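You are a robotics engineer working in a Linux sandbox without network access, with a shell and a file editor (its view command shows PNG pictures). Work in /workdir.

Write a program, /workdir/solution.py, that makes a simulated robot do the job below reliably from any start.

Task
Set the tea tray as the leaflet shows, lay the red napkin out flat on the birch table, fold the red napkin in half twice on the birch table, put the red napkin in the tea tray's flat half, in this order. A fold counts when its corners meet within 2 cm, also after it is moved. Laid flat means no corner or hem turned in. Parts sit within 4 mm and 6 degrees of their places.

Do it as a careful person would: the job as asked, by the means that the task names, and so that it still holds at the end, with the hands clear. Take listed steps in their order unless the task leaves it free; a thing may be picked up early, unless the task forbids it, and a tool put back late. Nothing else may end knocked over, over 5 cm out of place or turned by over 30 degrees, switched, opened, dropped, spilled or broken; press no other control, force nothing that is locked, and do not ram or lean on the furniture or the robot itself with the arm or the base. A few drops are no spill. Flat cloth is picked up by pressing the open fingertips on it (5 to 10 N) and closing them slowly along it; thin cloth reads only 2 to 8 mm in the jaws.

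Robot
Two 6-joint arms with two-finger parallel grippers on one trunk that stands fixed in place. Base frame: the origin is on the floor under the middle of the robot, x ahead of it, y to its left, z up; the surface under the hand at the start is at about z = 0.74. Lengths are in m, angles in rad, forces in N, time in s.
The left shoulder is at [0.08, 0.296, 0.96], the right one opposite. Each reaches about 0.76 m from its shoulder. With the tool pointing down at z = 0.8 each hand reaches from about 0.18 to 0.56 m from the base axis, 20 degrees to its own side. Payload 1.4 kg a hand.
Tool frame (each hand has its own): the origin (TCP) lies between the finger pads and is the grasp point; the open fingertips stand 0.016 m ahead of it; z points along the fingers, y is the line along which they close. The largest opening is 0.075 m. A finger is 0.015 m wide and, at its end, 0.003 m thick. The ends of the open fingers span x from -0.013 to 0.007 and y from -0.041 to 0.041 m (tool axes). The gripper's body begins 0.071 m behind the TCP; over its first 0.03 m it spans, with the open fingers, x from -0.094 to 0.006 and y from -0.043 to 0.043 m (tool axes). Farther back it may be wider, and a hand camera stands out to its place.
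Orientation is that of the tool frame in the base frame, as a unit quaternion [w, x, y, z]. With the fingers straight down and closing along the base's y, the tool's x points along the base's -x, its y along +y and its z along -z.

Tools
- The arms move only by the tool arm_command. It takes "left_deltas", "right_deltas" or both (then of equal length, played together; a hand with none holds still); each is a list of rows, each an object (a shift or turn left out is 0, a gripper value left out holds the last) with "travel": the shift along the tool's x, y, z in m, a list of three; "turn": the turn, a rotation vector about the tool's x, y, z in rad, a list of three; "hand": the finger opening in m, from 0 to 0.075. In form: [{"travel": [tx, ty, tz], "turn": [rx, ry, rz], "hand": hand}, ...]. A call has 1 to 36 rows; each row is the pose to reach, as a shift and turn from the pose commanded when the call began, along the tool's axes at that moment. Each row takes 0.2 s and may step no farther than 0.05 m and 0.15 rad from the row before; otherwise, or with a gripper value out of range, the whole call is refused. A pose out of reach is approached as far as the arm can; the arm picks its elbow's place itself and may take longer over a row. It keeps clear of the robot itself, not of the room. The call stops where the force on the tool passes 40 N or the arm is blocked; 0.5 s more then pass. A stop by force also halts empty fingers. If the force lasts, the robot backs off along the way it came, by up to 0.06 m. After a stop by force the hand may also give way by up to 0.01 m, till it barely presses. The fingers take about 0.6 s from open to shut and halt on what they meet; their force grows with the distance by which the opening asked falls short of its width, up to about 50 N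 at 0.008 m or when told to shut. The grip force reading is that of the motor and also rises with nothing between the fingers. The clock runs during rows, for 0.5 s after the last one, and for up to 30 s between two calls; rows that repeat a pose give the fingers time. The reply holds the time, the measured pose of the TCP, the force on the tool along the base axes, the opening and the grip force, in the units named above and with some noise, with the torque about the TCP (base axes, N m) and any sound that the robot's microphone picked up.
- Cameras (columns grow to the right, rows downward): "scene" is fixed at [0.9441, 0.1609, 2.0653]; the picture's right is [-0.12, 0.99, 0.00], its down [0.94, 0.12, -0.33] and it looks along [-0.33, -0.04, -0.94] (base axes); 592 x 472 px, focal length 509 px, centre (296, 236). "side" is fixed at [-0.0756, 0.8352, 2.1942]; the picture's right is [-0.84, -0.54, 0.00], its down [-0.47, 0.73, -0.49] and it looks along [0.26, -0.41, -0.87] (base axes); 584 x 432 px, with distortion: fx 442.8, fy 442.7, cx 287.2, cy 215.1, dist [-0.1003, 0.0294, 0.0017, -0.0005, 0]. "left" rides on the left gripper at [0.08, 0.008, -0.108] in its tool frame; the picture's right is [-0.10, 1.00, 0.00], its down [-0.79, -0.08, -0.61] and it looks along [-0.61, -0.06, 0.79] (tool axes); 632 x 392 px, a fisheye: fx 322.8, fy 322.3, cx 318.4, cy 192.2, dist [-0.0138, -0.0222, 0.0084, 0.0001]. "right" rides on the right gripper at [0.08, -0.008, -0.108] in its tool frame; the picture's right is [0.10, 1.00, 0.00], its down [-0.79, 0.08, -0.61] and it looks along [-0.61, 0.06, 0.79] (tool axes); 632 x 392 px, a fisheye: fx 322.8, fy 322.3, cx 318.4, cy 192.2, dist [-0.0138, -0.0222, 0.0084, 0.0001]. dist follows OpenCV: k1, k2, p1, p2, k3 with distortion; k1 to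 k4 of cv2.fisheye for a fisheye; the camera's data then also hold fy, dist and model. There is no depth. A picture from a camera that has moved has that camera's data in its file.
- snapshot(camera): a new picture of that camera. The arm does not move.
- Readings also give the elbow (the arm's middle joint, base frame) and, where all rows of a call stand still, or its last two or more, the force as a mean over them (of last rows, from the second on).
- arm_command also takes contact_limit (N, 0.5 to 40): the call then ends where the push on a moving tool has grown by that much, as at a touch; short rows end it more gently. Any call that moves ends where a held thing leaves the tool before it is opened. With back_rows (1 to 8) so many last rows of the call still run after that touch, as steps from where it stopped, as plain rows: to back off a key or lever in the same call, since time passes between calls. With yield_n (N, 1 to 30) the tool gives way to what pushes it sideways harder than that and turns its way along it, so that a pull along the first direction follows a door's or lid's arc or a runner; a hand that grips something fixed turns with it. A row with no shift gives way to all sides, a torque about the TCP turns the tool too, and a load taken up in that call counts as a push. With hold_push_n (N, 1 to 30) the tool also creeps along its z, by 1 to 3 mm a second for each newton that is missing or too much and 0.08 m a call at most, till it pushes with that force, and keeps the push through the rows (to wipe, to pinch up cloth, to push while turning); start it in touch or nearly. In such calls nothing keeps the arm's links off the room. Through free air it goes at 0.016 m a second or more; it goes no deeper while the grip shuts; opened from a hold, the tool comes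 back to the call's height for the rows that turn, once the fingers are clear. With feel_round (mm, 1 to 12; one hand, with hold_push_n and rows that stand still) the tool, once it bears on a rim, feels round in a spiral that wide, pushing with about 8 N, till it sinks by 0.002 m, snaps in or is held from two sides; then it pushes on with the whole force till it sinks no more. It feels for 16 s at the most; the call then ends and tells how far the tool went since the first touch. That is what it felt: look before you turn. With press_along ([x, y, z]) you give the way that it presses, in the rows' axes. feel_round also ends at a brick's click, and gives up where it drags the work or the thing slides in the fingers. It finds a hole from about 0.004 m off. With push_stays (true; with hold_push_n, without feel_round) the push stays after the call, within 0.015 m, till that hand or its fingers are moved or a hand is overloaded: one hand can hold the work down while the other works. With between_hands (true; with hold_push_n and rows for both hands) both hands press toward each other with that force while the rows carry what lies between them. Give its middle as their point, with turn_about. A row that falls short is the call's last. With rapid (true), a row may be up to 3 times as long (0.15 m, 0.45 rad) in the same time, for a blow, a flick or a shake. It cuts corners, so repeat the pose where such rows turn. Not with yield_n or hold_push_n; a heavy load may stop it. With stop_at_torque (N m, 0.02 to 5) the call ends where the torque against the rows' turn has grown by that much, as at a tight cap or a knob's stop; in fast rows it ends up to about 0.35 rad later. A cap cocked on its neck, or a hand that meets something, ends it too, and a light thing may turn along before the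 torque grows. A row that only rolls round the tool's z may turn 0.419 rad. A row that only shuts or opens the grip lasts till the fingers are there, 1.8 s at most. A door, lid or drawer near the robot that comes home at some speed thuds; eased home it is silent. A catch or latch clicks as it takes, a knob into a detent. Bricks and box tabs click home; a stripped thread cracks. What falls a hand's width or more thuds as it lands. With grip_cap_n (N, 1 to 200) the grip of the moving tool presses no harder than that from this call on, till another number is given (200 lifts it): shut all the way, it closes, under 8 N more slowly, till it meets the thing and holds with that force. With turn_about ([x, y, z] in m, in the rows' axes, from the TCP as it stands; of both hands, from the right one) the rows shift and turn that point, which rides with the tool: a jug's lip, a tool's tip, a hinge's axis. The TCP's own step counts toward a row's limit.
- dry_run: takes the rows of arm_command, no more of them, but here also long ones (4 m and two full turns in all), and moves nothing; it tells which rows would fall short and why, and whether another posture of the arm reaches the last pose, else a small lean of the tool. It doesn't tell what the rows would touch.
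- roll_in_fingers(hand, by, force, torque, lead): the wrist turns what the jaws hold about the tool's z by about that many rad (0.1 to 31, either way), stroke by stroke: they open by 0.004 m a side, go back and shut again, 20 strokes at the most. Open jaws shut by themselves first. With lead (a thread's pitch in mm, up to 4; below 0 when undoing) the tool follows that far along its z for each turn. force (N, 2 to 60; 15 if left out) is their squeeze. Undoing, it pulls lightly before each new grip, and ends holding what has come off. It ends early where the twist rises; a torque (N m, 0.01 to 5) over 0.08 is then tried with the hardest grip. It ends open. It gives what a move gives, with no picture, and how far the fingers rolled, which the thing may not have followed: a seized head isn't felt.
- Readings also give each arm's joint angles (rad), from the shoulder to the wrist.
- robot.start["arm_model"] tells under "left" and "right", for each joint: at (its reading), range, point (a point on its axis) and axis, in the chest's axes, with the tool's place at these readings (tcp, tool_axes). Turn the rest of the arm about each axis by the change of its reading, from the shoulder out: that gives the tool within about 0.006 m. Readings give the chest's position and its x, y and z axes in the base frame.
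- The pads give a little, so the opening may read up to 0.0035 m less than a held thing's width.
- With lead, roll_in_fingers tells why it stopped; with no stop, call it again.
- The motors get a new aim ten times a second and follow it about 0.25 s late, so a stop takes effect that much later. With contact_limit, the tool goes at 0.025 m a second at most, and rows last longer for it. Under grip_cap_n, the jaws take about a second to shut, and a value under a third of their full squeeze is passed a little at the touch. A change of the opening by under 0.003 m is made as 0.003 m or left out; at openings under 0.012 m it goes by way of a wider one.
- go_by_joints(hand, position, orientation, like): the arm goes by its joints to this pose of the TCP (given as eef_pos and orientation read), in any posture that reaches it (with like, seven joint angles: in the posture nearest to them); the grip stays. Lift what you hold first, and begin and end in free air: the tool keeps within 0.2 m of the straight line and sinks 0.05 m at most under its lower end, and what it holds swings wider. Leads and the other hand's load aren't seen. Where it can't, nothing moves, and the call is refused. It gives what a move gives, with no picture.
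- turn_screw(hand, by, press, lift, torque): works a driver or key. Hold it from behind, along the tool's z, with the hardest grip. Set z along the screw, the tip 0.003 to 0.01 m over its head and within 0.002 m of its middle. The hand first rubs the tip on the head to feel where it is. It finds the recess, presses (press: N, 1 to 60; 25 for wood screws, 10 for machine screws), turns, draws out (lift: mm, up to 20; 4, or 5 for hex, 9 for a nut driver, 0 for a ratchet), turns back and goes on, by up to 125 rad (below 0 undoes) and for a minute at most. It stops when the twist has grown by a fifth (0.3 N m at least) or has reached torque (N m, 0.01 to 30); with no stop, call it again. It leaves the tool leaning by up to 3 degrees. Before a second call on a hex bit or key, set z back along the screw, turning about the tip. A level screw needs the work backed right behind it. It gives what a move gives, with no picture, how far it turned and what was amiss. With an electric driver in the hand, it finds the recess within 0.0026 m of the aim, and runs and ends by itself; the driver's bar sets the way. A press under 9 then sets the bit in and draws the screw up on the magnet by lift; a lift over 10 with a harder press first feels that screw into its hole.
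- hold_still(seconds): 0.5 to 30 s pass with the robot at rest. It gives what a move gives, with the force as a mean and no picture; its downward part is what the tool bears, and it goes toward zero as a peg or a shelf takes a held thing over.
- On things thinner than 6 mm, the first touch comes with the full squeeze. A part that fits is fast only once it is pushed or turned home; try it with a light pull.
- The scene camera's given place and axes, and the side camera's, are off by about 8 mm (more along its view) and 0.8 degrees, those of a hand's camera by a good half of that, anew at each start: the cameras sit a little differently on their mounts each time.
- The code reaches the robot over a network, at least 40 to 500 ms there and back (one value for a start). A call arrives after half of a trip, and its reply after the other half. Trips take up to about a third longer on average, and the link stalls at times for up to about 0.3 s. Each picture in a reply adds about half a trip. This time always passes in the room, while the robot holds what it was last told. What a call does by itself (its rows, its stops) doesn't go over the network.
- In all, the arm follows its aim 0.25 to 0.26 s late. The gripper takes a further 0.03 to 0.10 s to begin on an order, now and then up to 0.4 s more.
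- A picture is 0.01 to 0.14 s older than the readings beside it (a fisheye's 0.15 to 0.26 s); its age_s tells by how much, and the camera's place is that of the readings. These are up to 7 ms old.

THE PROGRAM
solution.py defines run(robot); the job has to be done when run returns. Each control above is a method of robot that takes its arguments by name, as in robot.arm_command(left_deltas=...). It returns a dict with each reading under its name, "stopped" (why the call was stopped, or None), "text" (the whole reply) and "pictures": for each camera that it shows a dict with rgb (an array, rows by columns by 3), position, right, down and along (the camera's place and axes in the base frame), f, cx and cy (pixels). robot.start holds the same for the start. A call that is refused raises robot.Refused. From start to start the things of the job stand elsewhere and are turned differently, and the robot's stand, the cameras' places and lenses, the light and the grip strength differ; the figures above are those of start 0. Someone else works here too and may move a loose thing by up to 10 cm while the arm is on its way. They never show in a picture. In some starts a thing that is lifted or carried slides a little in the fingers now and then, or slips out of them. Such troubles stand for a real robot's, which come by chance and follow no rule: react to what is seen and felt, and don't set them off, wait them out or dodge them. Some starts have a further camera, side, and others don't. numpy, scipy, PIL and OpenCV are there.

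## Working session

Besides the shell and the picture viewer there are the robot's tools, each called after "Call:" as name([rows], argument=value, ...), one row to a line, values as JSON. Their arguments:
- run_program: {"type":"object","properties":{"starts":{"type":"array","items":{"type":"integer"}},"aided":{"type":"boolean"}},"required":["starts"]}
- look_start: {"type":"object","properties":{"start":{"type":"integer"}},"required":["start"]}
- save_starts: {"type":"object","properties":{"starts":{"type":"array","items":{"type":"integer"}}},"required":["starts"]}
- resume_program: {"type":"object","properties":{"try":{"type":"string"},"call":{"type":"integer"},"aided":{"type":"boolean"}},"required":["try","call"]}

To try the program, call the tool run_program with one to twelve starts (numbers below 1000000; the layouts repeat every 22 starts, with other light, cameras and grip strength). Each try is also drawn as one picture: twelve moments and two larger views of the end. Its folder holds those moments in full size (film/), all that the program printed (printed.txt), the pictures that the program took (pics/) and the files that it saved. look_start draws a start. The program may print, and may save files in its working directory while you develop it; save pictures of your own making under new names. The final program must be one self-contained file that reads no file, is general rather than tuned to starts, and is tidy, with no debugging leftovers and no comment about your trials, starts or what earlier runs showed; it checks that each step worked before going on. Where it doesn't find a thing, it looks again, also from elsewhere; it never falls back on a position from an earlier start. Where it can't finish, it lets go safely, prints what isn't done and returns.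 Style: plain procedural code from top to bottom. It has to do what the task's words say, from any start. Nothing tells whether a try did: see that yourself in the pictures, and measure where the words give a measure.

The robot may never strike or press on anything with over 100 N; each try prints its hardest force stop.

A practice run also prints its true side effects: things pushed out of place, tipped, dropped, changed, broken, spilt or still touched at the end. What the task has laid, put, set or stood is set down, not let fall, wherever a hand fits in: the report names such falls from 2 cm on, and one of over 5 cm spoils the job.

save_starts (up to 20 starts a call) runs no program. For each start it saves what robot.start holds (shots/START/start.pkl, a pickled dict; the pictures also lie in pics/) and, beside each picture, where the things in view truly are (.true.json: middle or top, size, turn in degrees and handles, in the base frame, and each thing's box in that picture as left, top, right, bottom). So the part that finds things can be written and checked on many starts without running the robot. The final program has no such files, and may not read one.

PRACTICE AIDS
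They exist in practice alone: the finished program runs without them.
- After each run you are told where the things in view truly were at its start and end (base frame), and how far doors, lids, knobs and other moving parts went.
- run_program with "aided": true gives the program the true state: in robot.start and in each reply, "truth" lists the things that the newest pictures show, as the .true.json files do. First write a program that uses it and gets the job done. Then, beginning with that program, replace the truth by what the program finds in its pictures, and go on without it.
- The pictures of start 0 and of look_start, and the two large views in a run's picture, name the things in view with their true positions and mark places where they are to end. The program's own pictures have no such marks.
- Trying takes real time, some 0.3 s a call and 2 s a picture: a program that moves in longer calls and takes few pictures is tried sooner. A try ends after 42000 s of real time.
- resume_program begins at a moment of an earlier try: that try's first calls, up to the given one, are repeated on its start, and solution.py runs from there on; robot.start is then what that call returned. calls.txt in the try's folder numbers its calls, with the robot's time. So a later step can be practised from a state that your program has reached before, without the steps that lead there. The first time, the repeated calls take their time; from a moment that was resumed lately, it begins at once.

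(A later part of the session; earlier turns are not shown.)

```bash
cd /workdir
cat src/g_lay.py src/e_cloth.py; cat exp/f1.py exp/n5.py src_dev.py
```

```text
# ---------------------------------------------------------------- laying the napkin flat

MIDDLE = -0.295                            # the napkin is worked on this far from the table's middle line
LAYING = [(0.1, 0, 0.05), (0.4, 0.1, 0.16), (0.7, 0.2, 0.23), (1, 0.31, 0.255), (1, 0.23, 0.18), (1, 0.15, 0.1),
          (1, 0.075, 0.035), (1, 0, 0)]


def table_spot(w, ahead, aside):
    """A spot given by its distance from the table's near edge and from its middle line."""
    return apply(on_table(w["places"]["table"]), (ahead - TABLE[0], aside, 0))[:2]


def table_coords(w, spots):
    """The distances of spots from the table's near edge and from its middle line."""
    return turned(np.asarray(spots) - w["places"]["table"][:2], -w["places"]["table"][2]) + (TABLE[0], 0)


def rim_of(middle, angle, halves):
    """Points round a rectangle."""
    points = grid((1, 0.25), (1, 0.25))
    return middle + turned(points[np.abs(points).max(1) == 1] * halves, angle)


def free_room(w, spots):
    """How far some spots keep from the tray, the drying board and the leaflet; and from the table's edges."""
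    tray, board, table = (turned(spots - w["places"][name][:2], -w["places"][name][2]) for name in ("tray", "board", "table"))
    things = [np.max(np.abs(tray) - TRAY, -1), np.max(np.abs(board) - BOARD, -1), np.max((0, -0.18) - table, -1)]
    return np.min(things), np.min(np.array(TABLE) - np.abs(table))


def crease_spots(middle, across, reach):
    """The hands' spots on a line: the left hand's to the left, as seen along the direction `across`."""
    return {hand: middle + side * reach * toward(across + np.pi / 2) for hand, side in zip(HANDS, (1, -1))}


def crease_mark(w, middle, across, reach):
    """How well the hands can take the two ends of a crease."""
    askew = {hand: 30 * wrapped(TURNS, np.pi) ** 2 + SLIDING for hand in HANDS}
    which, _, marks = stances(w, crease_spots(middle, across, reach), {hand: across for hand in HANDS}, askew)
    return np.max(marks - np.add.outer(*(askew[hand][which[hand]] for hand in HANDS)) / 2)


def tipped(trail, angle):
    """The rotation vector that tilts fingers which point down toward a direction."""
    return angle * np.cross(np.r_[toward(trail), 0], UP)


def plan_lay(w, spots, closings):
    """The best way to hang the napkin up by spots on two opposite hems, whichever hand takes which, and to draw it over
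    the table till the part above the hands is past the near edge: a mark and the routes."""
    plans, ahead = [], w["places"]["table"][2]
    for hands in (HANDS, HANDS[::-1]):
        taken = dict(zip(hands, spots))
        turn = wrapped(ahead - bearing(taken["left"] - taken["right"]) + np.pi / 2)
        choices = [(-0.3 * (hands != HANDS) - 3 * abs(aside) - 0.3 * abs(tip_over),
                    crease_spots(table_spot(w, -0.012, MIDDLE + aside), ahead, SIDE / 2 - 0.015),
                    {hand: ahead for hand in HANDS}, turn, toward(ahead), tipped(ahead, tip_over), LAYING)
                   for aside, tip_over in grid((0.02, 0.02), (30 * DEG, 15 * DEG))]
        plans.append(plan_carry(w, taken, dict(zip(hands, closings)), choices, (4, 4, 1), 0.032))
    return max(plans, key=lambda plan: plan[0])


def lay_by_hem(w, red, routes):
    """Hang the napkin up and draw it down onto the table. False if it couldn't be taken."""
    if not take_cloth(w, red, routes, {hand: 7 for hand in routes}):
        return False
    along = unit(routes["left"][-1][:3, 3] - routes["right"][-1][:3, 3])
    slack = {hand: route[:1] + [shifted(step, -0.02 * side * along) for step in route[1:]]
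             for (hand, route), side in zip(sorted(routes.items()), (1, -1))}
    carry(w, slack, 0.15, 0.014)
    shot(w, "laid", HANDS)  #DBG
    withdraw(w, HANDS, 0.03)
    return True


def full_square(outline):
    """The corners that the napkin would have if all of its outline that isn't turned in stayed where it is."""
    def corners_of(x):
        return x[:2] + np.array([(0, 0), (1, 0), (1, 1), (0, 1)]) @ toward(x[2:]) * SIDE

    def misfit(x):
        gaps = beyond(corners_of(x), outline) / 0.003
        return np.r_[np.where(gaps > 0, gaps / 2, np.tanh(gaps / 2)), (x[3] - x[2] - np.pi / 2) / DEG / 2]

    corners = four_corners(outline)
    starts = [np.r_[corner, angle, angle + np.pi / 2] for corner, side in zip(corners, bearing(sides_of(corners)))
              for angle in (side, side - 8 * DEG)]
    return corners_of(min((least_squares(misfit, start, max_nfev=30) for start in starts), key=lambda found: found.cost).x)


def is_flat(outline):
    """Whether an outline is that of the whole napkin: four full, straight hems that end in sharp corners."""
    corners = four_corners(outline)
    sharp = corner_marks(outline)[0][(tips_of(outline)[:, None] + np.arange(-4, 5)) % len(outline)].max(1)
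    return (max(cdist(corners, outline).min(1).max(), np.abs(beyond(corners, outline)).max()) < 0.0135
            and sharp.min() > 0.16 and np.linalg.norm(sides_of(corners), axis=1).min() > SIDE - 0.011)


def near_side(w, outline):
    """The left and the right end of the side that is nearest to the robot."""
    points = full_square(outline) if area_of(outline) > 0.75 * SIDE ** 2 else outline
    ahead, aside = table_coords(w, points).T
    return np.array([points[np.argmax(side * aside - 1.2 * ahead)] for side in (1, -1)])


def spread(w, red, outline):
    """Draw a heap out by the near corner on its roomier side."""
    marks, inward = corner_marks(outline)
    ahead, aside = table_coords(w, outline).T
    side = np.sign(MIDDLE - aside.mean())
    corner = max(likely_corners(outline), key=lambda index: marks[index] + 8 * (side * aside[index] - ahead[index]))
    path = [outline[corner] + 0.028 * toward(inward[corner]), table_spot(w, 0.075, MIDDLE - 0.025 + 0.17 * side)]
    slide(w, red, [{hand: path} for hand in HANDS])


def push_over_edge(w, red, outline, depth, back):
    """With a hand near each side, `depth` behind the near hem, stretch the napkin and slide that hem over the table's
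    edge, where what is turned under falls open. With `back`, draw it up again."""
    ends, options = near_side(w, outline), []
    along = unit(ends[0] - ends[1])
    behind, aside = cross(outline - ends.mean(0), along), (outline - ends.mean(0)) @ along
    for depth in depth - np.array([0, 0.02, 0.04]):
        sides = aside[np.abs(behind - min(depth, 0.7 * behind.max())) < 0.004]
        sides = np.array([sides.max() - 0.04, sides.min() + 0.04])
        stretch = np.clip(0.12 - (sides[0] - sides[1]) / 2, 0.005, 0.03)
        options.append({hand: [ends.mean(0) + side * along + depth * turned(along, -np.pi / 2)]
                        + [table_spot(w, ahead, MIDDLE + side + sign * stretch) for ahead in [0.03] + back * [depth + 0.04]]
                        for hand, side, sign in zip(HANDS, sides, (1, -1))})
    return slide(w, red, options)


def draw_up(w, red, outline, dip):
    """Take the napkin near its far side, let it down over the table's edge by `dip` more, and draw it up onto the table."""
    ahead, aside = table_coords(w, outline).T
    far = ahead[np.abs(aside - aside.mean()) < 0.045]
    far, corners = far[far > ahead.mean()].min(), four_corners(outline)
    askew = wrapped(bearing(sides_of(corners)[np.argmax((corners + sides_of(corners) / 2)[:, 0])]), np.pi / 2)
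    askew *= area_of(outline) > 0.7 * SIDE ** 2
    paths = [[table_spot(w, far - inset, aside.mean()), table_spot(w, max(0.04, far - inset - dip), aside.mean()),
              table_spot(w, min(SIDE + 0.045, far + 0.115) - inset, MIDDLE)] for inset in (0.055, 0.08, 0.105)]
    slide(w, red, [{"right": path} for path in paths], [np.pi / 2 + askew, np.pi / 2, np.pi / 2])


def stroke_out(w, red, outline, corner):
    """Stroke the napkin out toward a place that it doesn't reach: that draws out pleats and what is turned over."""
    nearest = outline[np.linalg.norm(outline - corner, axis=1).argmin()]
    way = unit(corner - nearest + 0.02 * unit(corner - outline.mean(0)))
    ends = [nearest + far * way for far in np.arange(0, min(0.07, 1.3 * np.linalg.norm(corner - nearest)), 0.005)]
    end = [end for end in ends if min(free_room(w, end[None])) > 0.02][-1:]
    if end:
        slide(w, red, [{hand: [nearest - inset * way] + end} for inset in (0.014, 0.03) for hand in HANDS])


def lay_by_best_hem(w, red, outline, inset):
    """Lay the napkin by one of the hems that its outline suggests. False if none could be taken.

    The fingers take the hems on either side of it, clear of the corners, whose tips would stay bent.
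    """
    best = (-np.inf, None)
    for mark, first, second in likely_hems(outline)[:4]:
        stretches = outline[(np.array([[first], [second]]) + np.outer((-1, 1), np.arange(12, 39))) % len(outline)]
        closings = bearing(stretches[:, -1] - stretches[:, 0])
        worth, routes = plan_lay(w, stretches.mean(1) + inset * toward(closings + (-np.pi / 2, np.pi / 2)), closings)
        print("  hem", round(mark, 2), np.round(table_coords(w, outline[[first, second]]), 2).tolist(), round(worth, 2), routes and describe(routes))  #DBG
        if routes:
            best = max(best, (max(worth, -1) + 4 * mark, routes), key=lambda plan: plan[0])
    return bool(best[1]) and lay_by_hem(w, red, best[1])


def shake_out(w, red, spot):
    """Lift the napkin by its top layer at a spot, so that its folds fall open, and draw it down again."""
    trails = w["places"]["table"][2] + np.array([-45, 45]) * DEG
    choices = [(0, table_spot(w, 0.09, MIDDLE - 0.15 * np.sin(trail)), trail) for trail in trails]
    steps = [(0.1, 0, 0.05), (0.5, 0.12, 0.2), (1, 0.24, 0.3), (1, 0.12, 0.15), (1, 0, 0)]
    _, routes = max((plan_carry(w, {hand: spot}, {hand: 0}, [(worth, {hand: end}, {hand: 0}, 0, toward(trail), 0 * UP, steps)
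                                                             for worth, end, trail in choices], (0, 0, 0.3), 0.015)
                     for hand in HANDS), key=lambda plan: plan[0])
    print("  shake", round(_, 2), routes and describe(routes))  #DBG
    if routes and take_cloth(w, red, routes, {hand: 6 for hand in routes}):
        carry(w, routes, 0.15)
        withdraw(w, list(routes), 0.03)


def lay_flat(w):
    """Lay the napkin out till it is flat. Returns its map and its outline."""
    done = []
    for _ in range(20):
        red, outline = see_napkin(w)
        area, square = area_of(outline) / SIDE ** 2, full_square(outline)
        square = square[np.argsort(square[:, 0])]
        lacks = cdist(square, outline).min(1)
        since = done[len(done) - done[::-1].index("lay"):] if "lay" in done else done
        shot(w, "flat", w["fixed"][:1]); checkpoint(w, "flat%d" % _); corners = four_corners(outline)  #DBG
        print("FLAT", done[-1:], round(area, 3), np.round(np.linalg.norm(sides_of(corners), axis=1) * 1000), np.round(cdist(corners, outline).min(1) * 1000), round(np.abs(beyond(corners, outline)).max() * 1000), "lacks", np.round(lacks * 1000))  #DBG
        if done[-1:] == ["push"] or done[-1:] != ["spread"] and table_coords(w, outline)[:, 0].min() < 0.004:
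            draw_up(w, red, outline, (done[-1:] == ["push"]) * (0.07 + 0.05 * (since.count("push") > 1)))
            done.append("draw")
        elif is_flat(outline):
            return red, outline
        elif area < 0.42 and "spread" not in since[-2:]:
            spread(w, red, outline)
            done.append("spread")
        elif area > 0.75 and lacks[2:].max() < 0.016 and since.count("push") < 2:
            if lacks.max() > 0.045 and "stroke" not in since[-2:]:
                stroke_out(w, red, outline, square[lacks.argmax()])
                done.append("stroke")
            else:
                push_over_edge(w, red, outline, 0.085, False)
                done.append("push")
        elif done[-1:] in (["comb"], ["draw"]):
            done.append("lay" if lay_by_best_hem(w, red, outline, 0.015 + 0.006 * ("miss" in since)) else "miss")
        else:
            push_over_edge(w, red, outline, 0.12, True)
            done.append("comb")


# ---------------------------------------------------------------- seeing the napkin

CELL = 0.002                               # of the map on which the napkin is drawn, and between points of its outline
SIDE = 0.31                                # of the napkin


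def map_axes(w):
    table = w["places"]["table"]
    return table[0] + np.arange(-0.48, 0.3, CELL), table[1] + np.arange(-0.68, 0.4, CELL)


def red_map(w, view, level=0.002):
    """A map of the table from a picture: 1 where it shows the napkin, -1 where something else, 0 where nothing."""
    tint = top_view(view, tints(w, view), *map_axes(w), level)
    shows = top_view(view, view["free"], *map_axes(w), level) > 0.99
    (xs, ys), (x, y, z) = map_axes(w), view["pose"][:3, 3]
    shows &= np.hypot(xs[:, None] - x, ys - y) < 2.5 * (z - TABLE_Z)
    return shows * np.where((tint[..., 0] > 0.27) & (tint[..., 1] > -0.08), 1, -1).astype(np.float32)


def smoothed(ring_of_points, reach):
    weights = np.hanning(2 * reach + 3)[1:-1]
    return sum(np.roll(ring_of_points, by - reach, 0) * weight for by, weight in enumerate(weights / weights.sum()))


def napkin_outline(w, red):
    """Evenly spaced points round the largest red patch of a map, anticlockwise."""
    patches = cv2.morphologyEx(np.uint8(red > 0), cv2.MORPH_OPEN, np.ones((2, 2), np.uint8), anchor=(0, 0))
    patches = np.roll(patches, (1, 1), (0, 1))
    cells = max(cv2.findContours(patches, cv2.RETR_EXTERNAL, cv2.CHAIN_APPROX_NONE)[0], key=cv2.contourArea)[:, 0]
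    xs, ys = map_axes(w)
    points = smoothed(np.c_[xs[cells[:, 1]], ys[cells[:, 0]]], 2)
    along = np.r_[0, np.cumsum(np.linalg.norm(np.diff(points, axis=0), axis=1))]
    return np.transpose([np.interp(np.arange(0, along[-1], CELL), along, values) for values in points.T])


def cross(a, b):
    return a[..., 0] * b[..., 1] - a[..., 1] * b[..., 0]


def bearing(v):
    return np.arctan2(v[..., 1], v[..., 0])


def toward(angle):
    return np.stack([np.cos(angle), np.sin(angle)], -1)


def wrapped(angle, period=2 * np.pi):
    return (angle + period / 2) % period - period / 2


def area_of(outline):
    return cross(outline, np.roll(outline, -1, 0)).sum() / 2


def corner_marks(outline):
    """How much each point of an outline looks like a corner of the napkin (0 to 1), and the way inward from it."""
    marks = 1
    for reach, angle, leeway in ((7, 100, 30), (14, 95, 28), (24, 92, 30)):
        ahead, behind = (unit(np.roll(outline, by, 0) - outline) for by in (-reach, reach))
        inside = (bearing(behind) - bearing(ahead)) % (2 * np.pi)
        marks = marks / (1 + ((inside / DEG - angle) / leeway) ** 2)
    return marks, bearing(ahead) + inside / 2


def likely_corners(outline):
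    """The indices of an outline's most corner-like points."""
    marks = corner_marks(outline)[0]
    return np.flatnonzero((marks >= np.max([np.roll(marks, by) for by in range(-12, 13)], 0)) & (marks > 0.02))


def likely_hems(outline):
    """Pairs of likely corners with a whole hem between them, anticlockwise, as (mark, first, second); the best first."""
    marks, hems = corner_marks(outline)[0], []
    for first in likely_corners(outline):
        for second in likely_corners(outline):
            hem = np.roll(outline, -first, 0)[:(second - first) % len(outline) + 1]
            length, span = len(hem) * CELL, np.linalg.norm(hem[-1] - hem[0])
            if 0.55 * SIDE < length < 1.15 * SIDE:
                notches = np.maximum(-wrapped(np.diff(bearing(np.diff(hem[::8], axis=0)))), 0).sum()
                doubt = ((length - 0.97 * SIDE) / 0.08) ** 2 + ((length - span) / 0.1) ** 2 + (notches / 0.7) ** 2
                hems.append((np.sqrt(marks[first] * marks[second]) / (1 + doubt), first, second))
    return sorted(hems, reverse=True)


def turned(points, angle):
    return np.asarray(points) @ rot(angle * UP)[:2, :2].T


def sides_of(corners):
    return np.roll(corners, -1, 0) - corners


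def beyond(corners, points):
    """How far points lie outside a polygon whose corners run anticlockwise (below 0: inside)."""
    return cross(points[:, None] - corners, unit(sides_of(corners))).max(1)


def four_corners(outline):
    """The corners of the four straight sides that fit an outline best, anticlockwise."""
    corners = cv2.boxPoints(cv2.minAreaRect(np.float32(outline))).astype(float)
    corners = corners[::int(np.sign(area_of(corners)))]

    def misfit(x):
        return np.r_[beyond(x.reshape(4, 2), outline), 0.1 * (x - corners.ravel())]

    return least_squares(misfit, corners.ravel(), loss="cauchy", f_scale=0.002).x.reshape(4, 2)


def tips_of(outline):
    """The indices of a four-cornered outline's corners, anticlockwise."""
    corners = four_corners(outline)
    ways = unit(sides_of(corners))
    return (outline @ (np.roll(ways, 1, 0) - ways).T).argmax(0)


def side_middles(outline):
    """The middles of a four-cornered outline's sides, anticlockwise."""
    tips = tips_of(outline)
    return outline[(tips + (np.roll(tips, -1) - tips) % len(outline) // 2) % len(outline)]


def hems_of(outline):
    """A napkin's outline as edges to look for in pictures."""
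    along = np.c_[unit(np.roll(outline, -2, 0) - np.roll(outline, 2, 0)), 0 * outline[:, 0]]
    return outline_of(np.c_[outline, 0 * outline[:, 0] + TABLE_Z + 0.002], along, np.cross(along, UP), (0, 0.7, 0.3))[::3]


def see_napkin(w):
    """The map of the napkin and its outline, seen with the hands out of the way."""
    park(w)
    red = red_map(w, take(w, w["fixed"][0]))
    return red, napkin_outline(w, red)
def gaps(w):
    c=tcorners(w); return ' '.join(f'{i}{j}:{int(np.linalg.norm(c[i]-c[j])*1000)}' for i in range(4) for j in range(i))
def seen(w,tag):
    red,o=see_napkin(w); c=four_corners(o); shot(w,tag); print(tag.upper(),gaps(w),np.round(np.linalg.norm(sides_of(c),axis=1)*1000),round(np.abs(beyond(c,o)).max()*1000),round(area_of(o)/SIDE**2,3)); checkpoint(w,tag); return red,o
def cloth(w,stage=0,kind=0):
    if stage<1:
        r=lay_flat(w); checkpoint(w,'flat'); print('RESULT',bool(r))
        if not r: return
    if stage<2:
        for _ in range(2):
            red,o=see_napkin(w)
            if area_of(o)<.9*SIDE**2 or first_fold(w,red,o): break
            print('FAILED fold1')
    if stage<3:
        for _ in range(2):
            red,o=seen(w,'fold1')
            if area_of(o)>.7*SIDE**2: return
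            if area_of(o)<.45*SIDE**2 or second_fold(w,red,o): break
            print('FAILED fold2')
    for _ in range(2):
        red,o=seen(w,'fold2')
        if area_of(o)>.4*SIDE**2: return
        if put_in_tray(w,red,o,kind): break
        print('FAILED tray')
    take(w,'left'); seen(w,'tray')
def run_all(robot):
    w=make_world(robot); views=calibrate(w)
    try: set_tray(w,views)
    except RuntimeError as e: print('PARTS FAILED',e)
    park(w); checkpoint(w,'parts'); cloth(w,0,[0,1,0,1,2][start_number()%5])
def begin(robot):
    w=make_world(robot); views=calibrate(w)
    for n in PARTS:
        t=robot.truth.get(n)
        if t: w['parts'][n]=pose(np.array(t['centre'])-UP*height(n)/2+np.r_[w['places']['table'][:2]-robot.truth['birch table']['top'][:2],0])
    return w
STATE={207:'054_start207',208:'054_start208',198:'054_start198',218:'054_start218',201:'054_start201'}
def finish(w,routes,lag=0):
    done=carry(w,routes,.1,lag)
    w["crease"]=[tip_of(hand_pose(w,hand))[:2] for hand in HANDS]
    shot(w,'laid',HANDS)
    let_down(w,HANDS,(tip_of(routes["left"][-2])-tip_of(routes["left"][-1]))[:2])
    red,o=seen(w,'fold2'); c=four_corners(o); k=np.linalg.norm(c-tcorners(w)[:,:2].mean(0),axis=1).argmin()
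    print('  at',np.round(turned(tcorners(w)[:,:2]-c[k],-bearing(sides_of(c)[k]))*1000).astype(int).tolist())
def bare(w,red,o,inset,force,far,pull):
    mid=side_middles(o); k=creased_side(w,o)
    line=middle_line(mid,k,(far,inset))
    mark,routes=plan_fold(w,[line],second_fold_places(w)); print('  fold',round(mark,2),routes and describe(routes))
    out=np.r_[unit(line['left']-line['right']),0]
    def at(): print('  at',np.round(turned(tcorners(w)[:,:2]-mid[k-2],-bearing(out))*1000).astype(int).tolist())
    T=hover(w,{h:r[0] for h,r in routes.items()},red,PINCH,True); at()
    L=press(w,{'left':T['left']},{'left':5})['left']; A=aim(w,'left'); p0=tip_of(hand_pose(w,'left'))
    move(w,'left',shifted(A,pull*out),speed=.02,rest=3); print('  slid',np.round((tip_of(hand_pose(w,'left'))-p0)*1000))
    shot(w,'bare',HANDS); at()
    R=press(w,{'right':T['right']},{'right':force})
    move(w,'left',A,shifted(L,.002*UP),speed=.02,rest=1)
    C=shifted(T['left'],(far-.012)*out)
    move(w,'left',shifted(L,.02*UP),shifted(C,.025*UP),shifted(C,.011*UP),speed=.04); settle(w,['left'])
    shot(w,'back',HANDS); at()
    R.update(press(w,{'left':C},{'left':9}))
    pinch(w,R,{h:0*UP for h in HANDS})
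    shot(w,'took',HANDS); at()
    routes['left']=[shifted(r,(far-.012)*unit(tip_of(r)-tip_of(q))) for r,q in zip(routes['left'],routes['right'])]
    finish(w,routes)
def run(robot):
    w=resumed(robot,'/workdir/runs/%s/w_fold1.pkl'%STATE[start_number()])
    red,o=seen(w,'fold1')
    f,*a=(bare,.007,10,.05,.018); print(f.__name__,a)
    f(w,red,o,*a)

# ---- dev wrapper
import pickle, sys, os, traceback, time
np.set_printoptions(precision=4,suppress=True,linewidth=170)
class Logged:
    def __init__(s,robot): s.r=robot; s.start=robot.start; s.Refused=robot.Refused; s.log=[('start',{},dict(robot.start))]; s.truth={}; s.states={}; s.note(robot.start); s.t=0
    def note(s,r):
        for t in r.get('truth') or []: s.truth[t['name']]=t
        s.t=r.get('t',getattr(s,'t',0))
    def __getattr__(s,name):
        def call(**kw):
            r=getattr(s.r,name)(**kw); s.log.append((name,kw,r)); s.note(r)
            x=[l[:230] for l in r['text'].split('\n') if not l.startswith(('left_','right_','chest','t:','left joints allow','right joints allow','taken','stops so far','head pan'))]
            if x: print('  !!',len(s.log)-1,r.get('t'),x[0][:32]+' (contact)' if 'changed by as much as was asked' in x[0] else x)
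            return r
        return call
def checkpoint(w,tag):
    pickle.dump({k:v for k,v in w.items() if k!='robot'},open(f'w_{tag}.pkl','wb')); print('CHECKPOINT',tag,'call',len(w['robot'].log)-1,'t',w['robot'].t)
def remember(w):
    if hasattr(w['robot'],'states'): w['robot'].states[len(w['robot'].log)]=pickle.dumps({k:v for k,v in w.items() if k not in('robot','reading')})
def restore(robot,path):
    w=pickle.load(open(path,'rb')); w['robot']=robot; return w
def truth(w,name):
    t=getattr(w['robot'],'truth',{}).get(name)
    return t and ((t['centre'],t['tilt']) if name in PARTS else t)
def tcorners(w):
    T=w['robot'].truth; tb=T['birch table']['top']
    return apply(on_table(w['places']['table'])@inverse(on_table(np.r_[tb[:2],0])),T['red napkin']['own_corners'])
def shot(w,tag,cams=('scene',)):
    remember(w)
    for c in cams: take(w,c)
    t=w['robot'].truth.get('red napkin')
    if not t: print('SHOT',len(w['robot'].log)-len(cams),tag,'t',round(w['robot'].t)); return
    c=np.array(t['own_corners']); I=lambda x: np.round(np.array(x)*1000).astype(int).tolist()
    print('SHOT',len(w['robot'].log)-len(cams),tag,'t',round(w['robot'].t),'open',t['lies_open'],'top',I(t['top_z']-.74),'sides',I(np.linalg.norm(c-np.roll(c,-1,0),axis=1)),'diag',I(np.linalg.norm(c[:2]-c[2:],axis=1)),'z',I(c[:,2]-.74),'w',I([opening(w,'left')*10,opening(w,'right')*10]))
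def describe(routes):
    return {h[0]:[tuple(int(x) for x in np.round([(bearing(r[i][:2,1])-np.pi/2)/DEG,np.arccos(-r[i][2,2])/DEG])) for i in (0,-1)] for h,r in routes.items()}
def resumed(robot,path):
    w=restore(robot,path); w['reading']=robot.hold_still(seconds=.5); settle(w); w['chance']=np.random.default_rng(0); return w
def run_number(): return int(os.getcwd().split('/')[-1].split('_')[0])
def start_number(): return int(os.getcwd().split('start')[-1].split('_')[0])
_run=run
def run(robot):
    out=sys.stdout; sys.stdout=open('dbg.txt','w',buffering=1); robot=Logged(robot)
    try: _run(robot)
    except Exception: traceback.print_exc(file=sys.stdout); print('CRASH',traceback.format_exc()[-300:],file=out)
    finally:
        for e in robot.log:
            for p in (e[2].get('pictures') or {}).values():
                if isinstance(p.get('rgb'),np.ndarray): p['jpg']=None
        pickle.dump(robot.log,open('log.pkl','wb')); pickle.dump(robot.states,open('states.pkl','wb')); sys.stdout=out
```

```bash
cd /workdir; cat src/a_base.py; cat dg.sh t55.py; ls runs | tail -20
```

```text
"""Set the tea tray, lay the napkin flat, fold it twice and put it in the tray.

Poses are 4 x 4 matrices in the base frame; lengths are in metres and angles in radians.
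The dict `w` holds all that the program knows about the robot and the room.
"""
import cv2
import numpy as np
from scipy.optimize import least_squares
from scipy.spatial.distance import cdist
from scipy.spatial.transform import Rotation

HANDS = ("left", "right")
JOINTS = [0, 1, 3, 4, 5, 6]            # the readings list a seventh joint, which is rigid
TABLE_Z = 0.74
OPEN = 0.075
TIP = 0.016                            # the fingertips stand this far ahead of the TCP
UP = np.array([0.0, 0.0, 1.0])
DEG = np.pi / 180


# ---------------------------------------------------------------- geometry

def unit(v):
    v = np.asarray(v, float)
    return v / np.maximum(np.linalg.norm(v, axis=-1, keepdims=True), 1e-12)


def rot(v):
    """Rotation matrix of a rotation vector."""
    x, y, z = v
    angle = np.sqrt(x * x + y * y + z * z) + 1e-12
    k = np.array([[0, -z, y], [z, 0, -x], [-y, x, 0]]) / angle
    return np.eye(3) + np.sin(angle) * k + (1 - np.cos(angle)) * k @ k


def rotvec(matrix):
    return Rotation.from_matrix(matrix).as_rotvec()


def pose(position=(0, 0, 0), turn=np.eye(3)):
    matrix = np.eye(4)
    matrix[:3, :3], matrix[:3, 3] = turn, position
    return matrix


def small_motion(x):
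    return pose(x[:3], rot(x[3:6]))


def on_table(place):
    """Pose of a thing that lies on the table at (x, y, yaw)."""
    return pose((place[0], place[1], TABLE_Z), rot((0, 0, place[2])))


def inverse(matrix):
    return pose(-matrix[:3, :3].T @ matrix[:3, 3], matrix[:3, :3].T)


def apply(matrix, points):
    return np.asarray(points, float) @ matrix[:3, :3].T + matrix[:3, 3]


def shifted(matrix, by):
    return pose(matrix[:3, 3] + by, matrix[:3, :3])


def tool(azimuth, lean):
    """Tool axes: level fingers that point down, leaned by `lean` toward `azimuth`."""
    return rot((0, 0, azimuth)) @ rot((0, -lean, 0)) @ np.diag([-1.0, 1.0, -1.0])


def between(a, b, share):
    turn = rot(share * rotvec(b[:3, :3] @ a[:3, :3].T))
    return pose(a[:3, 3] + share * (b[:3, 3] - a[:3, 3]), turn @ a[:3, :3])


def apart(a, b):
    """Distance and angle between two poses."""
    return np.linalg.norm(a[:3, 3] - b[:3, 3]), np.linalg.norm(rotvec(a[:3, :3] @ b[:3, :3].T))


# ---------------------------------------------------------------- the arms' kinematics

def forward(arm, q):
    """Tool pose and the joints' places for joint angles q."""
    turn, shift, places = np.eye(3), np.zeros(3), []
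    for point, axis, angle in zip(arm["points"], arm["axes"], q - arm["at"]):
        places.append(turn @ point + shift)
        step = rot(turn @ axis * angle)
        turn, shift = step @ turn, step @ (shift - places[-1]) + places[-1]
    return pose(shift, turn) @ arm["tool"], np.array(places)


def make_arm(start, hand):
    """Link lengths and joint directions, from the model that the robot gives of itself."""
    model, chest = start["arm_model"][hand], np.array(start["chest position"])
    arm = {"points": np.array(model["point"])[JOINTS] + chest, "axes": unit(np.array(model["axis"])[JOINTS]),
           "at": np.array(model["at"])[JOINTS], "range": np.array(model["range"])[JOINTS],
           "tool": pose(model["tcp"] + chest, Rotation.from_matrix(np.transpose(model["tool_axes"])).as_matrix())}
    square = np.array([0, 0, np.pi / 2, 0, np.pi / 2, 0])
    tip, places = forward(arm, square)
    axes = [rotvec(forward(arm, square + step)[0][:3, :3] @ tip[:3, :3].T) for step in np.eye(6)]
    wrist = np.array([places[4, 0], places[0, 1], places[5, 2]])
    fore = places[3] - places[2]
    arm.update(base=places[0], shoulder=places[1] - places[0], upper=places[2, 2] - places[1, 2],
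               fore=np.hypot(fore[0], fore[2]), crank=np.arctan2(fore[2], fore[0]), link=wrist[0] - places[3, 0],
               wrist=apply(inverse(tip), wrist), signs=np.sign([axes[0][2], axes[4][2], axes[5][0]]))
    return arm


def solve_joints(arm, target):
    """Joint angles for a tool pose, or for each of many. Out of reach, the elbow's bend comes out below zero."""
    wrist = np.moveaxis(target[..., :3, :3] @ arm["wrist"] + target[..., :3, 3] - arm["base"], -1, 0)
    swing = np.arctan2(wrist[1], wrist[0])
    x, y, z = np.moveaxis(target[..., :3, 1:3], (-2, -1), (0, 1))
    x, y = np.cos(swing) * x + np.sin(swing) * y, np.cos(swing) * y - np.sin(swing) * x
    pitch, yaw = np.arctan2(-z[1], x[1]), np.arcsin(np.clip(y[1], -1, 1))
    roll = np.arctan2(np.sin(pitch) * x[0] + np.cos(pitch) * z[0],
                      np.cos(yaw) * y[0] - np.sin(yaw) * (np.cos(pitch) * x[0] - np.sin(pitch) * z[0]))
    out = np.hypot(wrist[0], wrist[1]) - arm["shoulder"][0] - arm["link"] * np.cos(pitch)
    high = wrist[2] - arm["shoulder"][2] + arm["link"] * np.sin(pitch)
    cosine = (out ** 2 + high ** 2 - arm["upper"] ** 2 - arm["fore"] ** 2) / (2 * arm["upper"] * arm["fore"])
    bend = np.arccos(np.clip(cosine, -1, 1))
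    lift = np.arctan2(out, high) - np.arctan2(arm["fore"] * np.sin(bend), arm["upper"] + arm["fore"] * np.cos(bend))
    elbow = bend + arm["crank"]
    return np.stack([arm["signs"][0] * swing, lift, elbow - np.maximum(cosine - 1, 0), pitch - lift - elbow + np.pi / 2,
                     np.pi / 2 + arm["signs"][1] * yaw, arm["signs"][2] * roll], -1)


# Per arm: joint offsets (6), sag of the three lifting joints (3), the base's seat (6), the camera's seat (6).
ARM_SIGMA = np.r_[[0.05] * 6, [0.04] * 3, [0.006] * 3, [0.012] * 3, 0.0035, 0.0035, 0.006, [0.006] * 3]


def base_seat(arm, errors):
    return pose(arm["base"]) @ small_motion(errors[9:15]) @ pose(-arm["base"])


def correction(arm, errors, q):
    """The motion that takes the tool from where it is read to where it is."""
    read, places = forward(arm, q)
    levers = np.linalg.norm(apply(read, (-0.04, 0, -0.15))[:2] - places[1:4, :2], axis=1) - (0.3, 0.3, 0.06)
    offsets = errors[:6] + np.r_[0, errors[6:9] * levers * 3, 0, 0]
    return base_seat(arm, errors) @ forward(arm, q + offsets)[0] @ inverse(read)


def best_correction(w, hand, q):
    """The same, with what the hand's last picture added."""
    return w["local"][hand] @ correction(w["arms"][hand], w["errors"][hand], q)


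def as_read(w, hand, target):
    """The pose that the arm will read when its tool truly is at `target`."""
    read = target
    for _ in range(3):
        read = inverse(best_correction(w, hand, solve_joints(w["arms"][hand], read))) @ target
    return read


def joint_room(w, hand, target):
    """How far the arm is from being stretched out and its joints from their ends (below 0: out of reach)."""
    arm, errors = w["arms"][hand], w["errors"][hand]
    q = solve_joints(arm, inverse(base_seat(arm, errors)) @ target)
    bend = q[..., 2] - arm["crank"] - max(errors[2], 0)
    ends = np.minimum(q - errors[:6] - arm["range"][:, 0], arm["range"][:, 1] - q + errors[:6]).min(-1)
    return np.minimum(ends, 0.98 - np.cos(np.maximum(bend, 0)) + np.minimum(bend, 0))


def joints_now(w, hand):
    return np.array(w["reading"][hand + "_joint angles"])[JOINTS]


def read_pose(w, hand):
    s, x, y, z = w["reading"][hand + "_orientation"]
    return pose(w["reading"][hand + "_eef_pos"], Rotation.from_quat([x, y, z, s]).as_matrix())


def hand_pose(w, hand):
    return best_correction(w, hand, joints_now(w, hand)) @ read_pose(w, hand)


def opening(w, hand):
    return w["reading"][hand + "_width"]


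# ---------------------------------------------------------------- moving

def play(w, paths, grips=None, **options):
    """Run rows of tool poses, one list per hand; `grips` holds an opening, or one per row. True if all ran."""
    count = max(len(path) for path in paths.values())
    for first in range(0, count, 36):
        rows = {}
        for hand, path in paths.items():
            rows[hand + "_deltas"] = []
            origin = inverse(w["commanded"][hand])
            for index in range(first, min(first + 36, count)):
                w["commanded"][hand] = as_read(w, hand, path[min(index, len(path) - 1)])
                step = origin @ w["commanded"][hand]
                row = {"travel": step[:3, 3].tolist(), "turn": rotvec(step[:3, :3]).tolist()}
                if grips and hand in grips:
                    row["hand"] = float(np.clip(np.broadcast_to(grips[hand], count)[index], 0, OPEN))
                rows[hand + "_deltas"].append(row)
        w["reading"] = w["robot"].arm_command(**rows, **options)
        cut_short = bool(w["reading"]["stopped"]) or "out of reach" in w["reading"]["text"]
        if cut_short or "hold_push_n" in options:
            for hand in paths:
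                w["commanded"][hand] = read_pose(w, hand)
        if cut_short:
            return False
    return True


def aim(w, hand):
    """Where the tool has been told to be."""
    commanded = w["commanded"][hand]
    return best_correction(w, hand, solve_joints(w["arms"][hand], commanded)) @ commanded


def rows_along(routes, speed):
    """Rows that lead each hand through its list of poses, in step, with a soft start and end."""
    legs = [max(max(apart(a, b)[0] / speed, apart(a, b)[1] / min(0.6, 5 * speed)) for a, b in pairs) + 1e-6
            for pairs in zip(*[zip(route, route[1:]) for route in routes.values()])]
    marks = np.r_[0, np.cumsum(legs)]
    count = int(np.ceil(marks[-1] / 0.2))
    pace = np.r_[0.5, np.ones(count - 1), 0.5] if count > 1 else np.ones(1)
    steps = np.interp(np.cumsum(pace) / pace.sum() * marks[-1], marks, np.arange(len(marks)))
    legs = np.minimum(steps.astype(int), len(legs) - 1)
    return {hand: [between(route[leg], route[leg + 1], step - leg) for step, leg in zip(steps, legs)]
            for hand, route in routes.items()}


def move_hands(w, routes, speed=0.2, grips=None, rest=0, **options):
    """Move one or both hands through their lists of poses."""
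    paths = rows_along({hand: [aim(w, hand)] + list(route) for hand, route in routes.items()}, speed)
    return play(w, {hand: path + path[-1:] * rest for hand, path in paths.items()}, grips, **options)


def move(w, hand, *route, speed=0.2, grip=None, rest=0, **options):
    return move_hands(w, {hand: route}, speed, None if grip is None else {hand: grip}, rest, **options)


def come_to_rest(w):
    """Wait till the soft joints have stopped creeping."""
    for _ in range(5):
        before = [read_pose(w, hand) for hand in HANDS]
        w["reading"] = w["robot"].hold_still(seconds=0.5)
        if max(apart(a, read_pose(w, hand))[0] for a, hand in zip(before, HANDS)) < 0.0003:
            break


def sink_to(w, hand, target, **options):
    """Go down to a pose and rest there. Friction leaves the joints off their aim, by the same amount after each
    such descent, so from here on the reading is taken for the aim."""
    done = move(w, hand, target, speed=0.04, **options)
    come_to_rest(w)
    w["commanded"][hand] = read_pose(w, hand)
    print("    sunk", np.round((hand_pose(w, hand)[:3, 3] - target[:3, 3]) * 1000, 1))  #DBG
    return done


def come_down(w, hand, target, grip=None):
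    """Reach a pose in free air from above, with every joint coming from the same side as the last time."""
    aside = 0.008 * unit(np.cross(UP, target[:3, 3] - w["arms"][hand]["base"]))
    move(w, hand, shifted(target, 0.012 * UP + aside), shifted(target, 0.012 * UP), speed=0.06, grip=grip)
    return sink_to(w, hand, target)


def set_grip(w, hand, width, rows=2, **options):
    return play(w, {hand: [aim(w, hand)] * rows}, {hand: width}, **options)


def make_world(robot):
    w = {"robot": robot, "reading": robot.start, "arms": {hand: make_arm(robot.start, hand) for hand in HANDS},
         "errors": {hand: np.zeros(len(ARM_SIGMA)) for hand in HANDS},
         "local": {hand: np.eye(4) for hand in HANDS}, "parts": {}, "set": [], "held": {},
         "chance": np.random.default_rng(0),
         "fixed": [name for name in robot.start["pictures"] if name not in HANDS]}
    w["errors"].update({name: np.zeros(6) for name in w["fixed"]})
    w["commanded"] = {hand: read_pose(w, hand) for hand in HANDS}
    w["mounts"] = {hand: inverse(read_pose(w, hand)) @ stated_pose(robot.start["pictures"][hand]) for hand in HANDS}
    return w

#!/bin/bash
# dg.sh RUN... : short dbg
for r in "$@"; do for d in runs/${r}*; do echo "== ${d#runs/}"; grep -v "CHECKPOINT\|  look\|cloth shift\|  above\|  press\|SHOT.* fold\|^FOLD1" $d/dbg.txt | sed "s/array//g; s/  */ /g; s/[(')]//g" | cut -c1-170; done; done
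# t55.py RUN_startK,.. tags : hand picture or top view (true corners) at SHOTs
from dv import *
import sys,dv
ims=[];L=[]
def top(w,v,T,left,res=.0013):
    tb=w['places']['table']; xs=tb[0]+np.arange(0.02,-.45,-res); ys=tb[1]+np.arange(left,left-.47,-res)
    im=np.clip(top_view(v,v['rgb'],xs,ys,.004),0,255).astype(np.uint8).copy()
    P=lambda p:(int((ys[0]-p[1])/res),int((xs[0]-p[0])/res))
    if 'red napkin' in T:
        c=apply(on_table(tb)@inverse(on_table(np.r_[T['birch table']['top'][:2],0])),T['red napkin']['own_corners'])
        for i,p in enumerate(c):
            cv2.circle(im,P(p),2,(0,255,255),-1); cv2.putText(im,str(i),np.add(P(p),[(-12,-4),(4,-4),(4,12),(-12,12)][i]).tolist(),0,.45,(0,255,255),1)
    return im
for d in sum([sorted(glob.glob(f'runs/{r}*')) for r in sys.argv[1].split(',')],[]):
    run=d[5:]; log=load(run)
    for l in open(d+'/dbg.txt'):
        if l.startswith('SHOT') and l.split()[2] in sys.argv[2].split(','):
            c=int(l.split()[1]); w=state(run,c); tag=l.split()[2]
            while c<len(log) and log[c][0]=='snapshot':
                v=view_at(w,log,c); c+=1
                if v['name'] in HANDS: im=cv2.resize(np.uint8(255*(v['rgb'][:,120:512]/255)**.75),(362,362),interpolation=cv2.INTER_AREA)
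                else: im=top(w,v,v['truth'],.37 if tag=='tray' else -.03)
                ims.append(im); L.append(f'{run[:3]} {run[9:]} {tag}')
                if v['name'] not in HANDS: break
    dv._L.clear()
sheet(ims,'a',int(sys.argv[3]) if len(sys.argv)>3 else 4,float(sys.argv[4]) if len(sys.argv)>4 else 1,L)
063_start198
064_start208
065_start208
066_start208
067_start208
068_start198
069_start207
070_start208
071_start198
072_start207
073_start207
074_start208
075_start207
076_start208
077_start207
078_start208
079_start198
080_start207
081_start208
082_start198
```

```bash
cd /workdir; ./dg.sh 081 082 078 | cut -c1-150; cat exp/m1.py | head -60
```

```text
== 081_start208
bare [0.007, 10, 0.05, 0.018]
 fold 0.32 {l: [-58, 48, -90, 41], r: [-238, 20, 90, 48]}
 at [[3, -160], [3, 149], [4, 156], [-1, -154]]
 slid [-5. 10. 1.]
SHOT 22 bare t 346 open 0.53 top 5 sides [305, 8, 308, 6] diag [312, 300] z [1, 2, 1, 1] w [547, 551]
 at [[5, -156], [8, 149], [9, 156], [1, -151]]
SHOT 31 back t 358 open 0.52 top 8 sides [309, 8, 311, 6] diag [316, 303] z [1, 2, 1, 1] w [547, 547]
 at [[2, -157], [8, 151], [9, 159], [-1, -152]]
 pinch {r: 0.0019, [ 1.8, 0.4, -1.7], l: 0.0023, [ 3.4, -2.1, -0.9]}
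SHOT 45 took t 373 open 0.45 top 23 sides [265, 8, 270, 2] diag [272, 263] z [1, 3, 1, 1] w [23, 19]
 at [[-1, -137], [2, 128], [3, 135], [-2, -135]]
SHOT 48 hang t 379 open 0.11 top 192 sides [21, 117, 68, 114] diag [116, 122] z [37, 50, -15, 1] w [23, 19]
SHOT 51 laid t 384 open 0.29 top 32 sides [24, 97, 5, 117] diag [116, 97] z [1, 2, -22, -27] w [23, 19]
 !! 55 388.7 [left hand out of reach, approached as far as the arm can: row 5 row 5: joint 4 at its end 1 is at the shoulder; short by 0.012 m and 0.0
FOLD2 10:24 20:116 21:96 30:115 31:95 32:5 [205. 191. 145. 195.] 39 0.297
 at [[39, -2], [39, 22], [-7, 103], [-4, 102]]
== 082_start198
bare [0.007, 10, 0.05, 0.018]
 fold 0.4 {l: [-53, 40, -90, 41], r: [-233, 30, 90, 48]}
 at [[11, -163], [5, 141], [5, 154], [3, -157]]
 slid [-6. 10. 2.]
SHOT 22 bare t 359 open 0.51 top 15 sides [300, 15, 308, 10] diag [313, 295] z [2, 8, 1, 1] w [551, 548]
 at [[12, -158], [9, 142], [9, 155], [4, -153]]
SHOT 31 back t 374 open 0.51 top 15 sides [306, 15, 313, 11] diag [319, 300] z [2, 8, 1, 1] w [551, 548]
 at [[10, -161], [10, 145], [10, 158], [1, -155]]
 pinch {r: 0.0019, [ 3.8, 5. , -1.9], l: 0.0022, [ 4.3, -5.1, -1.3]}
SHOT 45 took t 393 open 0.46 top 24 sides [272, 34, 297, 8] diag [303, 266] z [2, 9, 1, 1] w [22, 19]
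 at [[6, -143], [11, 129], [23, 160], [1, -137]]
SHOT 48 hang t 400 open 0.1 top 193 sides [41, 112, 26, 98] diag [106, 109] z [38, 49, -17, 2] w [22, 19]
SHOT 51 laid t 406 open 0.29 top 32 sides [21, 103, 11, 111] diag [118, 96] z [1, 6, -19, -23] w [22, 19]
FOLD2 10:19 20:115 21:102 30:108 31:94 32:11 [219. 144. 141. 232.] 30 0.289
 at [[-6, -2], [-3, 17], [-57, 99], [-46, 95]]
== 078_start208
plain [0.07, 9]
 fold 0.19 {l: [-58, 48, -90, 48], r: [-238, 30, 90, 48]}
 pinch {l: 0.0023, [ 4.1, -2.4, -2.7], r: 0.0019, [-1.7, 2.3, -2. ]}
SHOT 30 took t 353 open 0.46 top 26 sides [274, 18, 300, 9] diag [292, 281] z [2, 3, 1, 1] w [23, 19]
SHOT 33 hang t 359 open 0.11 top 197 sides [36, 89, 8, 96] diag [99, 89] z [24, 30, -14, -17] w [23, 19]
SHOT 36 laid t 364 open 0.31 top 33 sides [30, 92, 14, 119] diag [120, 92] z [1, 2, -17, -29] w [23, 19]
FOLD2 10:29 20:120 21:92 30:119 31:91 32:14 [274. 133. 160. 247.] 62 0.304
 at [[135, -2], [127, 27], [79, 103], [87, 103]]
STATE={207:'054_start207',208:'054_start208',198:'054_start198',218:'054_start218',201:'054_start201'}
def finish(w,routes,lag=0):
    done=carry(w,routes,.1,lag)
    w["crease"]=[tip_of(hand_pose(w,hand))[:2] for hand in HANDS]
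    let_down(w,HANDS,(tip_of(routes["left"][-2])-tip_of(routes["left"][-1]))[:2])
    seen(w,'fold2')
def ridge(w,red,o,inset,lift,force):
    line=middle_line(side_middles(o),creased_side(w,o),(.012,inset))
    mark,routes=plan_fold(w,[line],second_fold_places(w),20); print('  fold',round(mark,2),routes and describe(routes))
    T=hover(w,{h:r[0] for h,r in routes.items()},red,PINCH,True)
    move(w,'right',shifted(T['right'],.035*UP),speed=.05,grip=OPEN)
    pinch(w,{'left':T['left']},{'left':9})
    to=unit(T['right'][:3,3]-T['left'][:3,3]); up=lift*UP+to*lift**2/.3
    move(w,'left',shifted(T['left'],up),speed=.04,rest=2)
    shot(w,'ridge',HANDS)
    move(w,'right',shifted(T['right'],.011*UP),speed=.04); settle(w,['right'])
    pinch(w,{'right':T['right']},{'right':force})
    shot(w,'took',HANDS)
    move_hands(w,{h:[shifted(T[h],(lift+.005)*UP)] for h in HANDS},.04)
    finish(w,routes)
def plain(w,red,o,inset,force):
    line=middle_line(side_middles(o),creased_side(w,o),(.012,inset))
    mark,routes=plan_fold(w,[line],second_fold_places(w),20); print('  fold',round(mark,2),routes and describe(routes))
    take_cloth(w,red,routes,{'left':9,'right':force},smooth=True); shot(w,'took',HANDS)
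    finish(w,routes)
def run(robot):
    w=resumed(robot,'/workdir/runs/%s/w_fold1.pkl'%STATE[start_number()])
    red,o=seen(w,'fold1')
    f,*a=(plain,.012,18); print(f.__name__,a)
    f(w,red,o,*a)
```

```bash
cd /workdir; python3 t55.py 081,082 bare,back,took,hang 8 0.62
```

```text
(no output)
```

View /workdir/v/a.png

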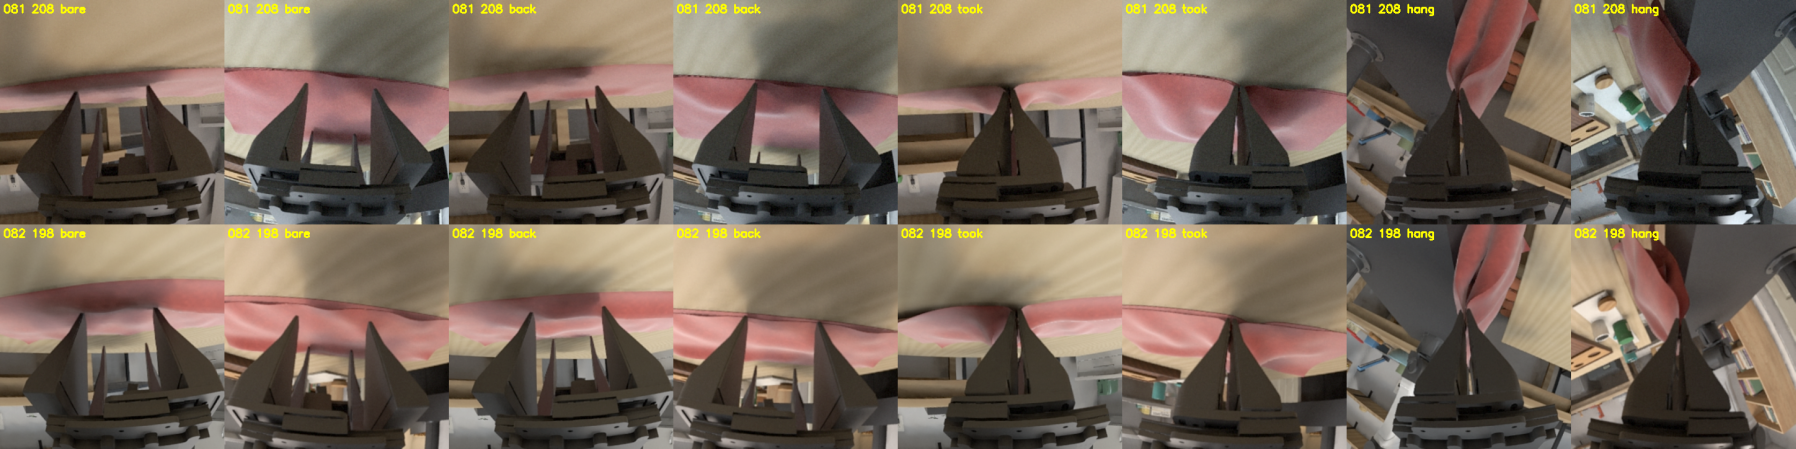

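```bash
cd /workdir; for r in 031 032 033 034 035 036 037 038 039 055 056 057 058 059 060; do for d in runs/${r}_*; do echo "$d $(grep -h 'SHOT.*\(hang\|took\|lift\)' $d/dbg.txt | head -2 | sed 's/SHOT [0-9]* //; s/t [0-9]* open//; s/diag.*z/z/' | tr '\n' '|')"; done; done; grep -h "fold [0-9-]" runs/05[5-9]_*/dbg.txt runs/060*/dbg.txt; head -qn1 runs/05[5-9]_*/dbg.txt runs/060*/dbg.txt | cut -c1-80;  grep -h "^ridge\|^plain\|^[a-z]* \[" runs/05[5-9]_*/dbg.txt runs/060*/dbg.txt
```

```text
runs/031_start99 hang  0.09 top 185 sides [47. 13. 26. 12.] z [42. 39. 35. 35.] w 0.0024 0.003|
runs/032_start99 hang  0.1 top 188 sides [63. 34. 26.  7.] z [39. 45. 34. 37.] w 0.0024 0.0027|
runs/033_start99 hang  0.08 top 179 sides [42. 17. 18. 10.] z [35. 31. 30. 27.] w 0.0027 0.0035|
runs/034_start99 hang  0.09 top 185 sides [67. 26. 39. 31.] z [59. 45. 33. 34.] w 0.0027 0.0027|
runs/035_start99 hang  0.09 top 189 sides [25. 20. 13.  9.] z [36. 39. 32. 29.] w 0.003 0.0078|
runs/036_start99 hang  0.1 top 176 sides [47. 16. 21. 35.] z [41. 33. 25. 17.] w 0.0022 0.0024|
runs/037_start99 hang  0.09 top 195 sides [24.  6. 17.  6.] z [ 7. 16. 13.  4.] w 0.003 0.0092|
runs/038_start99 hang  0.08 top 188 sides [44. 18. 23. 20.] z [25. 35. 24. 14.] w 0.0027 0.0024|
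runs/039_start99 hang  0.07 top 186 sides [32. 12. 15. 11.] z [25. 28. 27. 20.] w 0.003 0.003|
runs/055_start207 took  0.42 top 47 sides [237, 34, 271, 2] z [2, 8, 1, 1] w [15, 28]|hang  0.1 top 197 sides [43, 42, 20, 21] z [44, 63, 37, 34] w [15, 28]|
runs/056_start198 took  0.46 top 21 sides [265, 15, 270, 11] z [2, 8, 1, 1] w [19, 70]|hang  0.12 top 191 sides [64, 138, 44, 101] z [34, 91, -12, 1] w [19, 19]|
runs/057_start208 took  0.45 top 24 sides [263, 7, 268, 2] z [1, 3, 1, 1] w [23, 23]|hang  0.1 top 194 sides [40, 97, 12, 84] z [29, 42, -11, -9] w [23, 23]|
runs/058_start208 took  0.47 top 26 sides [266, 20, 296, 13] z [2, 2, 1, 1] w [23, 23]|hang  0.12 top 195 sides [40, 132, 10, 119] z [38, 57, -17, -17] w [23, 19]|
runs/059_start198 took  0.45 top 24 sides [237, 24, 276, 19] z [2, 8, 1, 1] w [22, 22]|hang  0.1 top 193 sides [52, 140, 43, 113] z [31, 73, -19, 1] w [22, 22]|
runs/060_start207 took  0.52 top 14 sides [310, 11, 314, 3] z [2, 8, 1, 1] w [546, 549]|hang  0.52 top 14 sides [310, 11, 314, 3] z [2, 8, 1, 1] w [546, 549]|
  fold 0.4 {'l': [(-65, 40), (-90, 48)], 'r': [(-245, 30), (90, 41)]}
  fold 0.74 {'l': [(-53, 40), (-90, 41)], 'r': [(-233, 20), (90, 41)]}
  fold 0.74 {'l': [(-58, 40), (-90, 41)], 'r': [(-238, 20), (90, 41)]}
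  fold 0.36 {'l': [(-58, 48), (-90, 41)], 'r': [(-238, 0), (90, 41)]}
  fold 0.01 {'l': [(-53, 40), (-90, 41)], 'r': [(-233, 10), (90, 41)]}
  fold 0.34 {'l': [(-65, 48), (-90, 48)], 'r': [(-245, 0), (90, 36)]}
SHOT 5 fold1 t 273 open 0.52 top 14 sides [310, 11, 314, 3] diag [318, 306] z [2
SHOT 5 fold1 t 325 open 0.51 top 16 sides [304, 15, 312, 10] diag [317, 299] z [
SHOT 5 fold1 t 315 open 0.53 top 5 sides [309, 8, 310, 7] diag [316, 303] z [1, 
SHOT 5 fold1 t 315 open 0.53 top 5 sides [309, 8, 310, 7] diag [316, 303] z [1, 
SHOT 5 fold1 t 325 open 0.51 top 16 sides [304, 15, 312, 10] diag [317, 299] z [
SHOT 5 fold1 t 273 open 0.52 top 14 sides [310, 11, 314, 3] diag [318, 306] z [2
ridge [0.045, 0.04, 3]
plain [0.006, 26]
plain [0.006, 26]
plain [0.012, 18]
plain [0.012, 18]
plain [0.012, 18]
```

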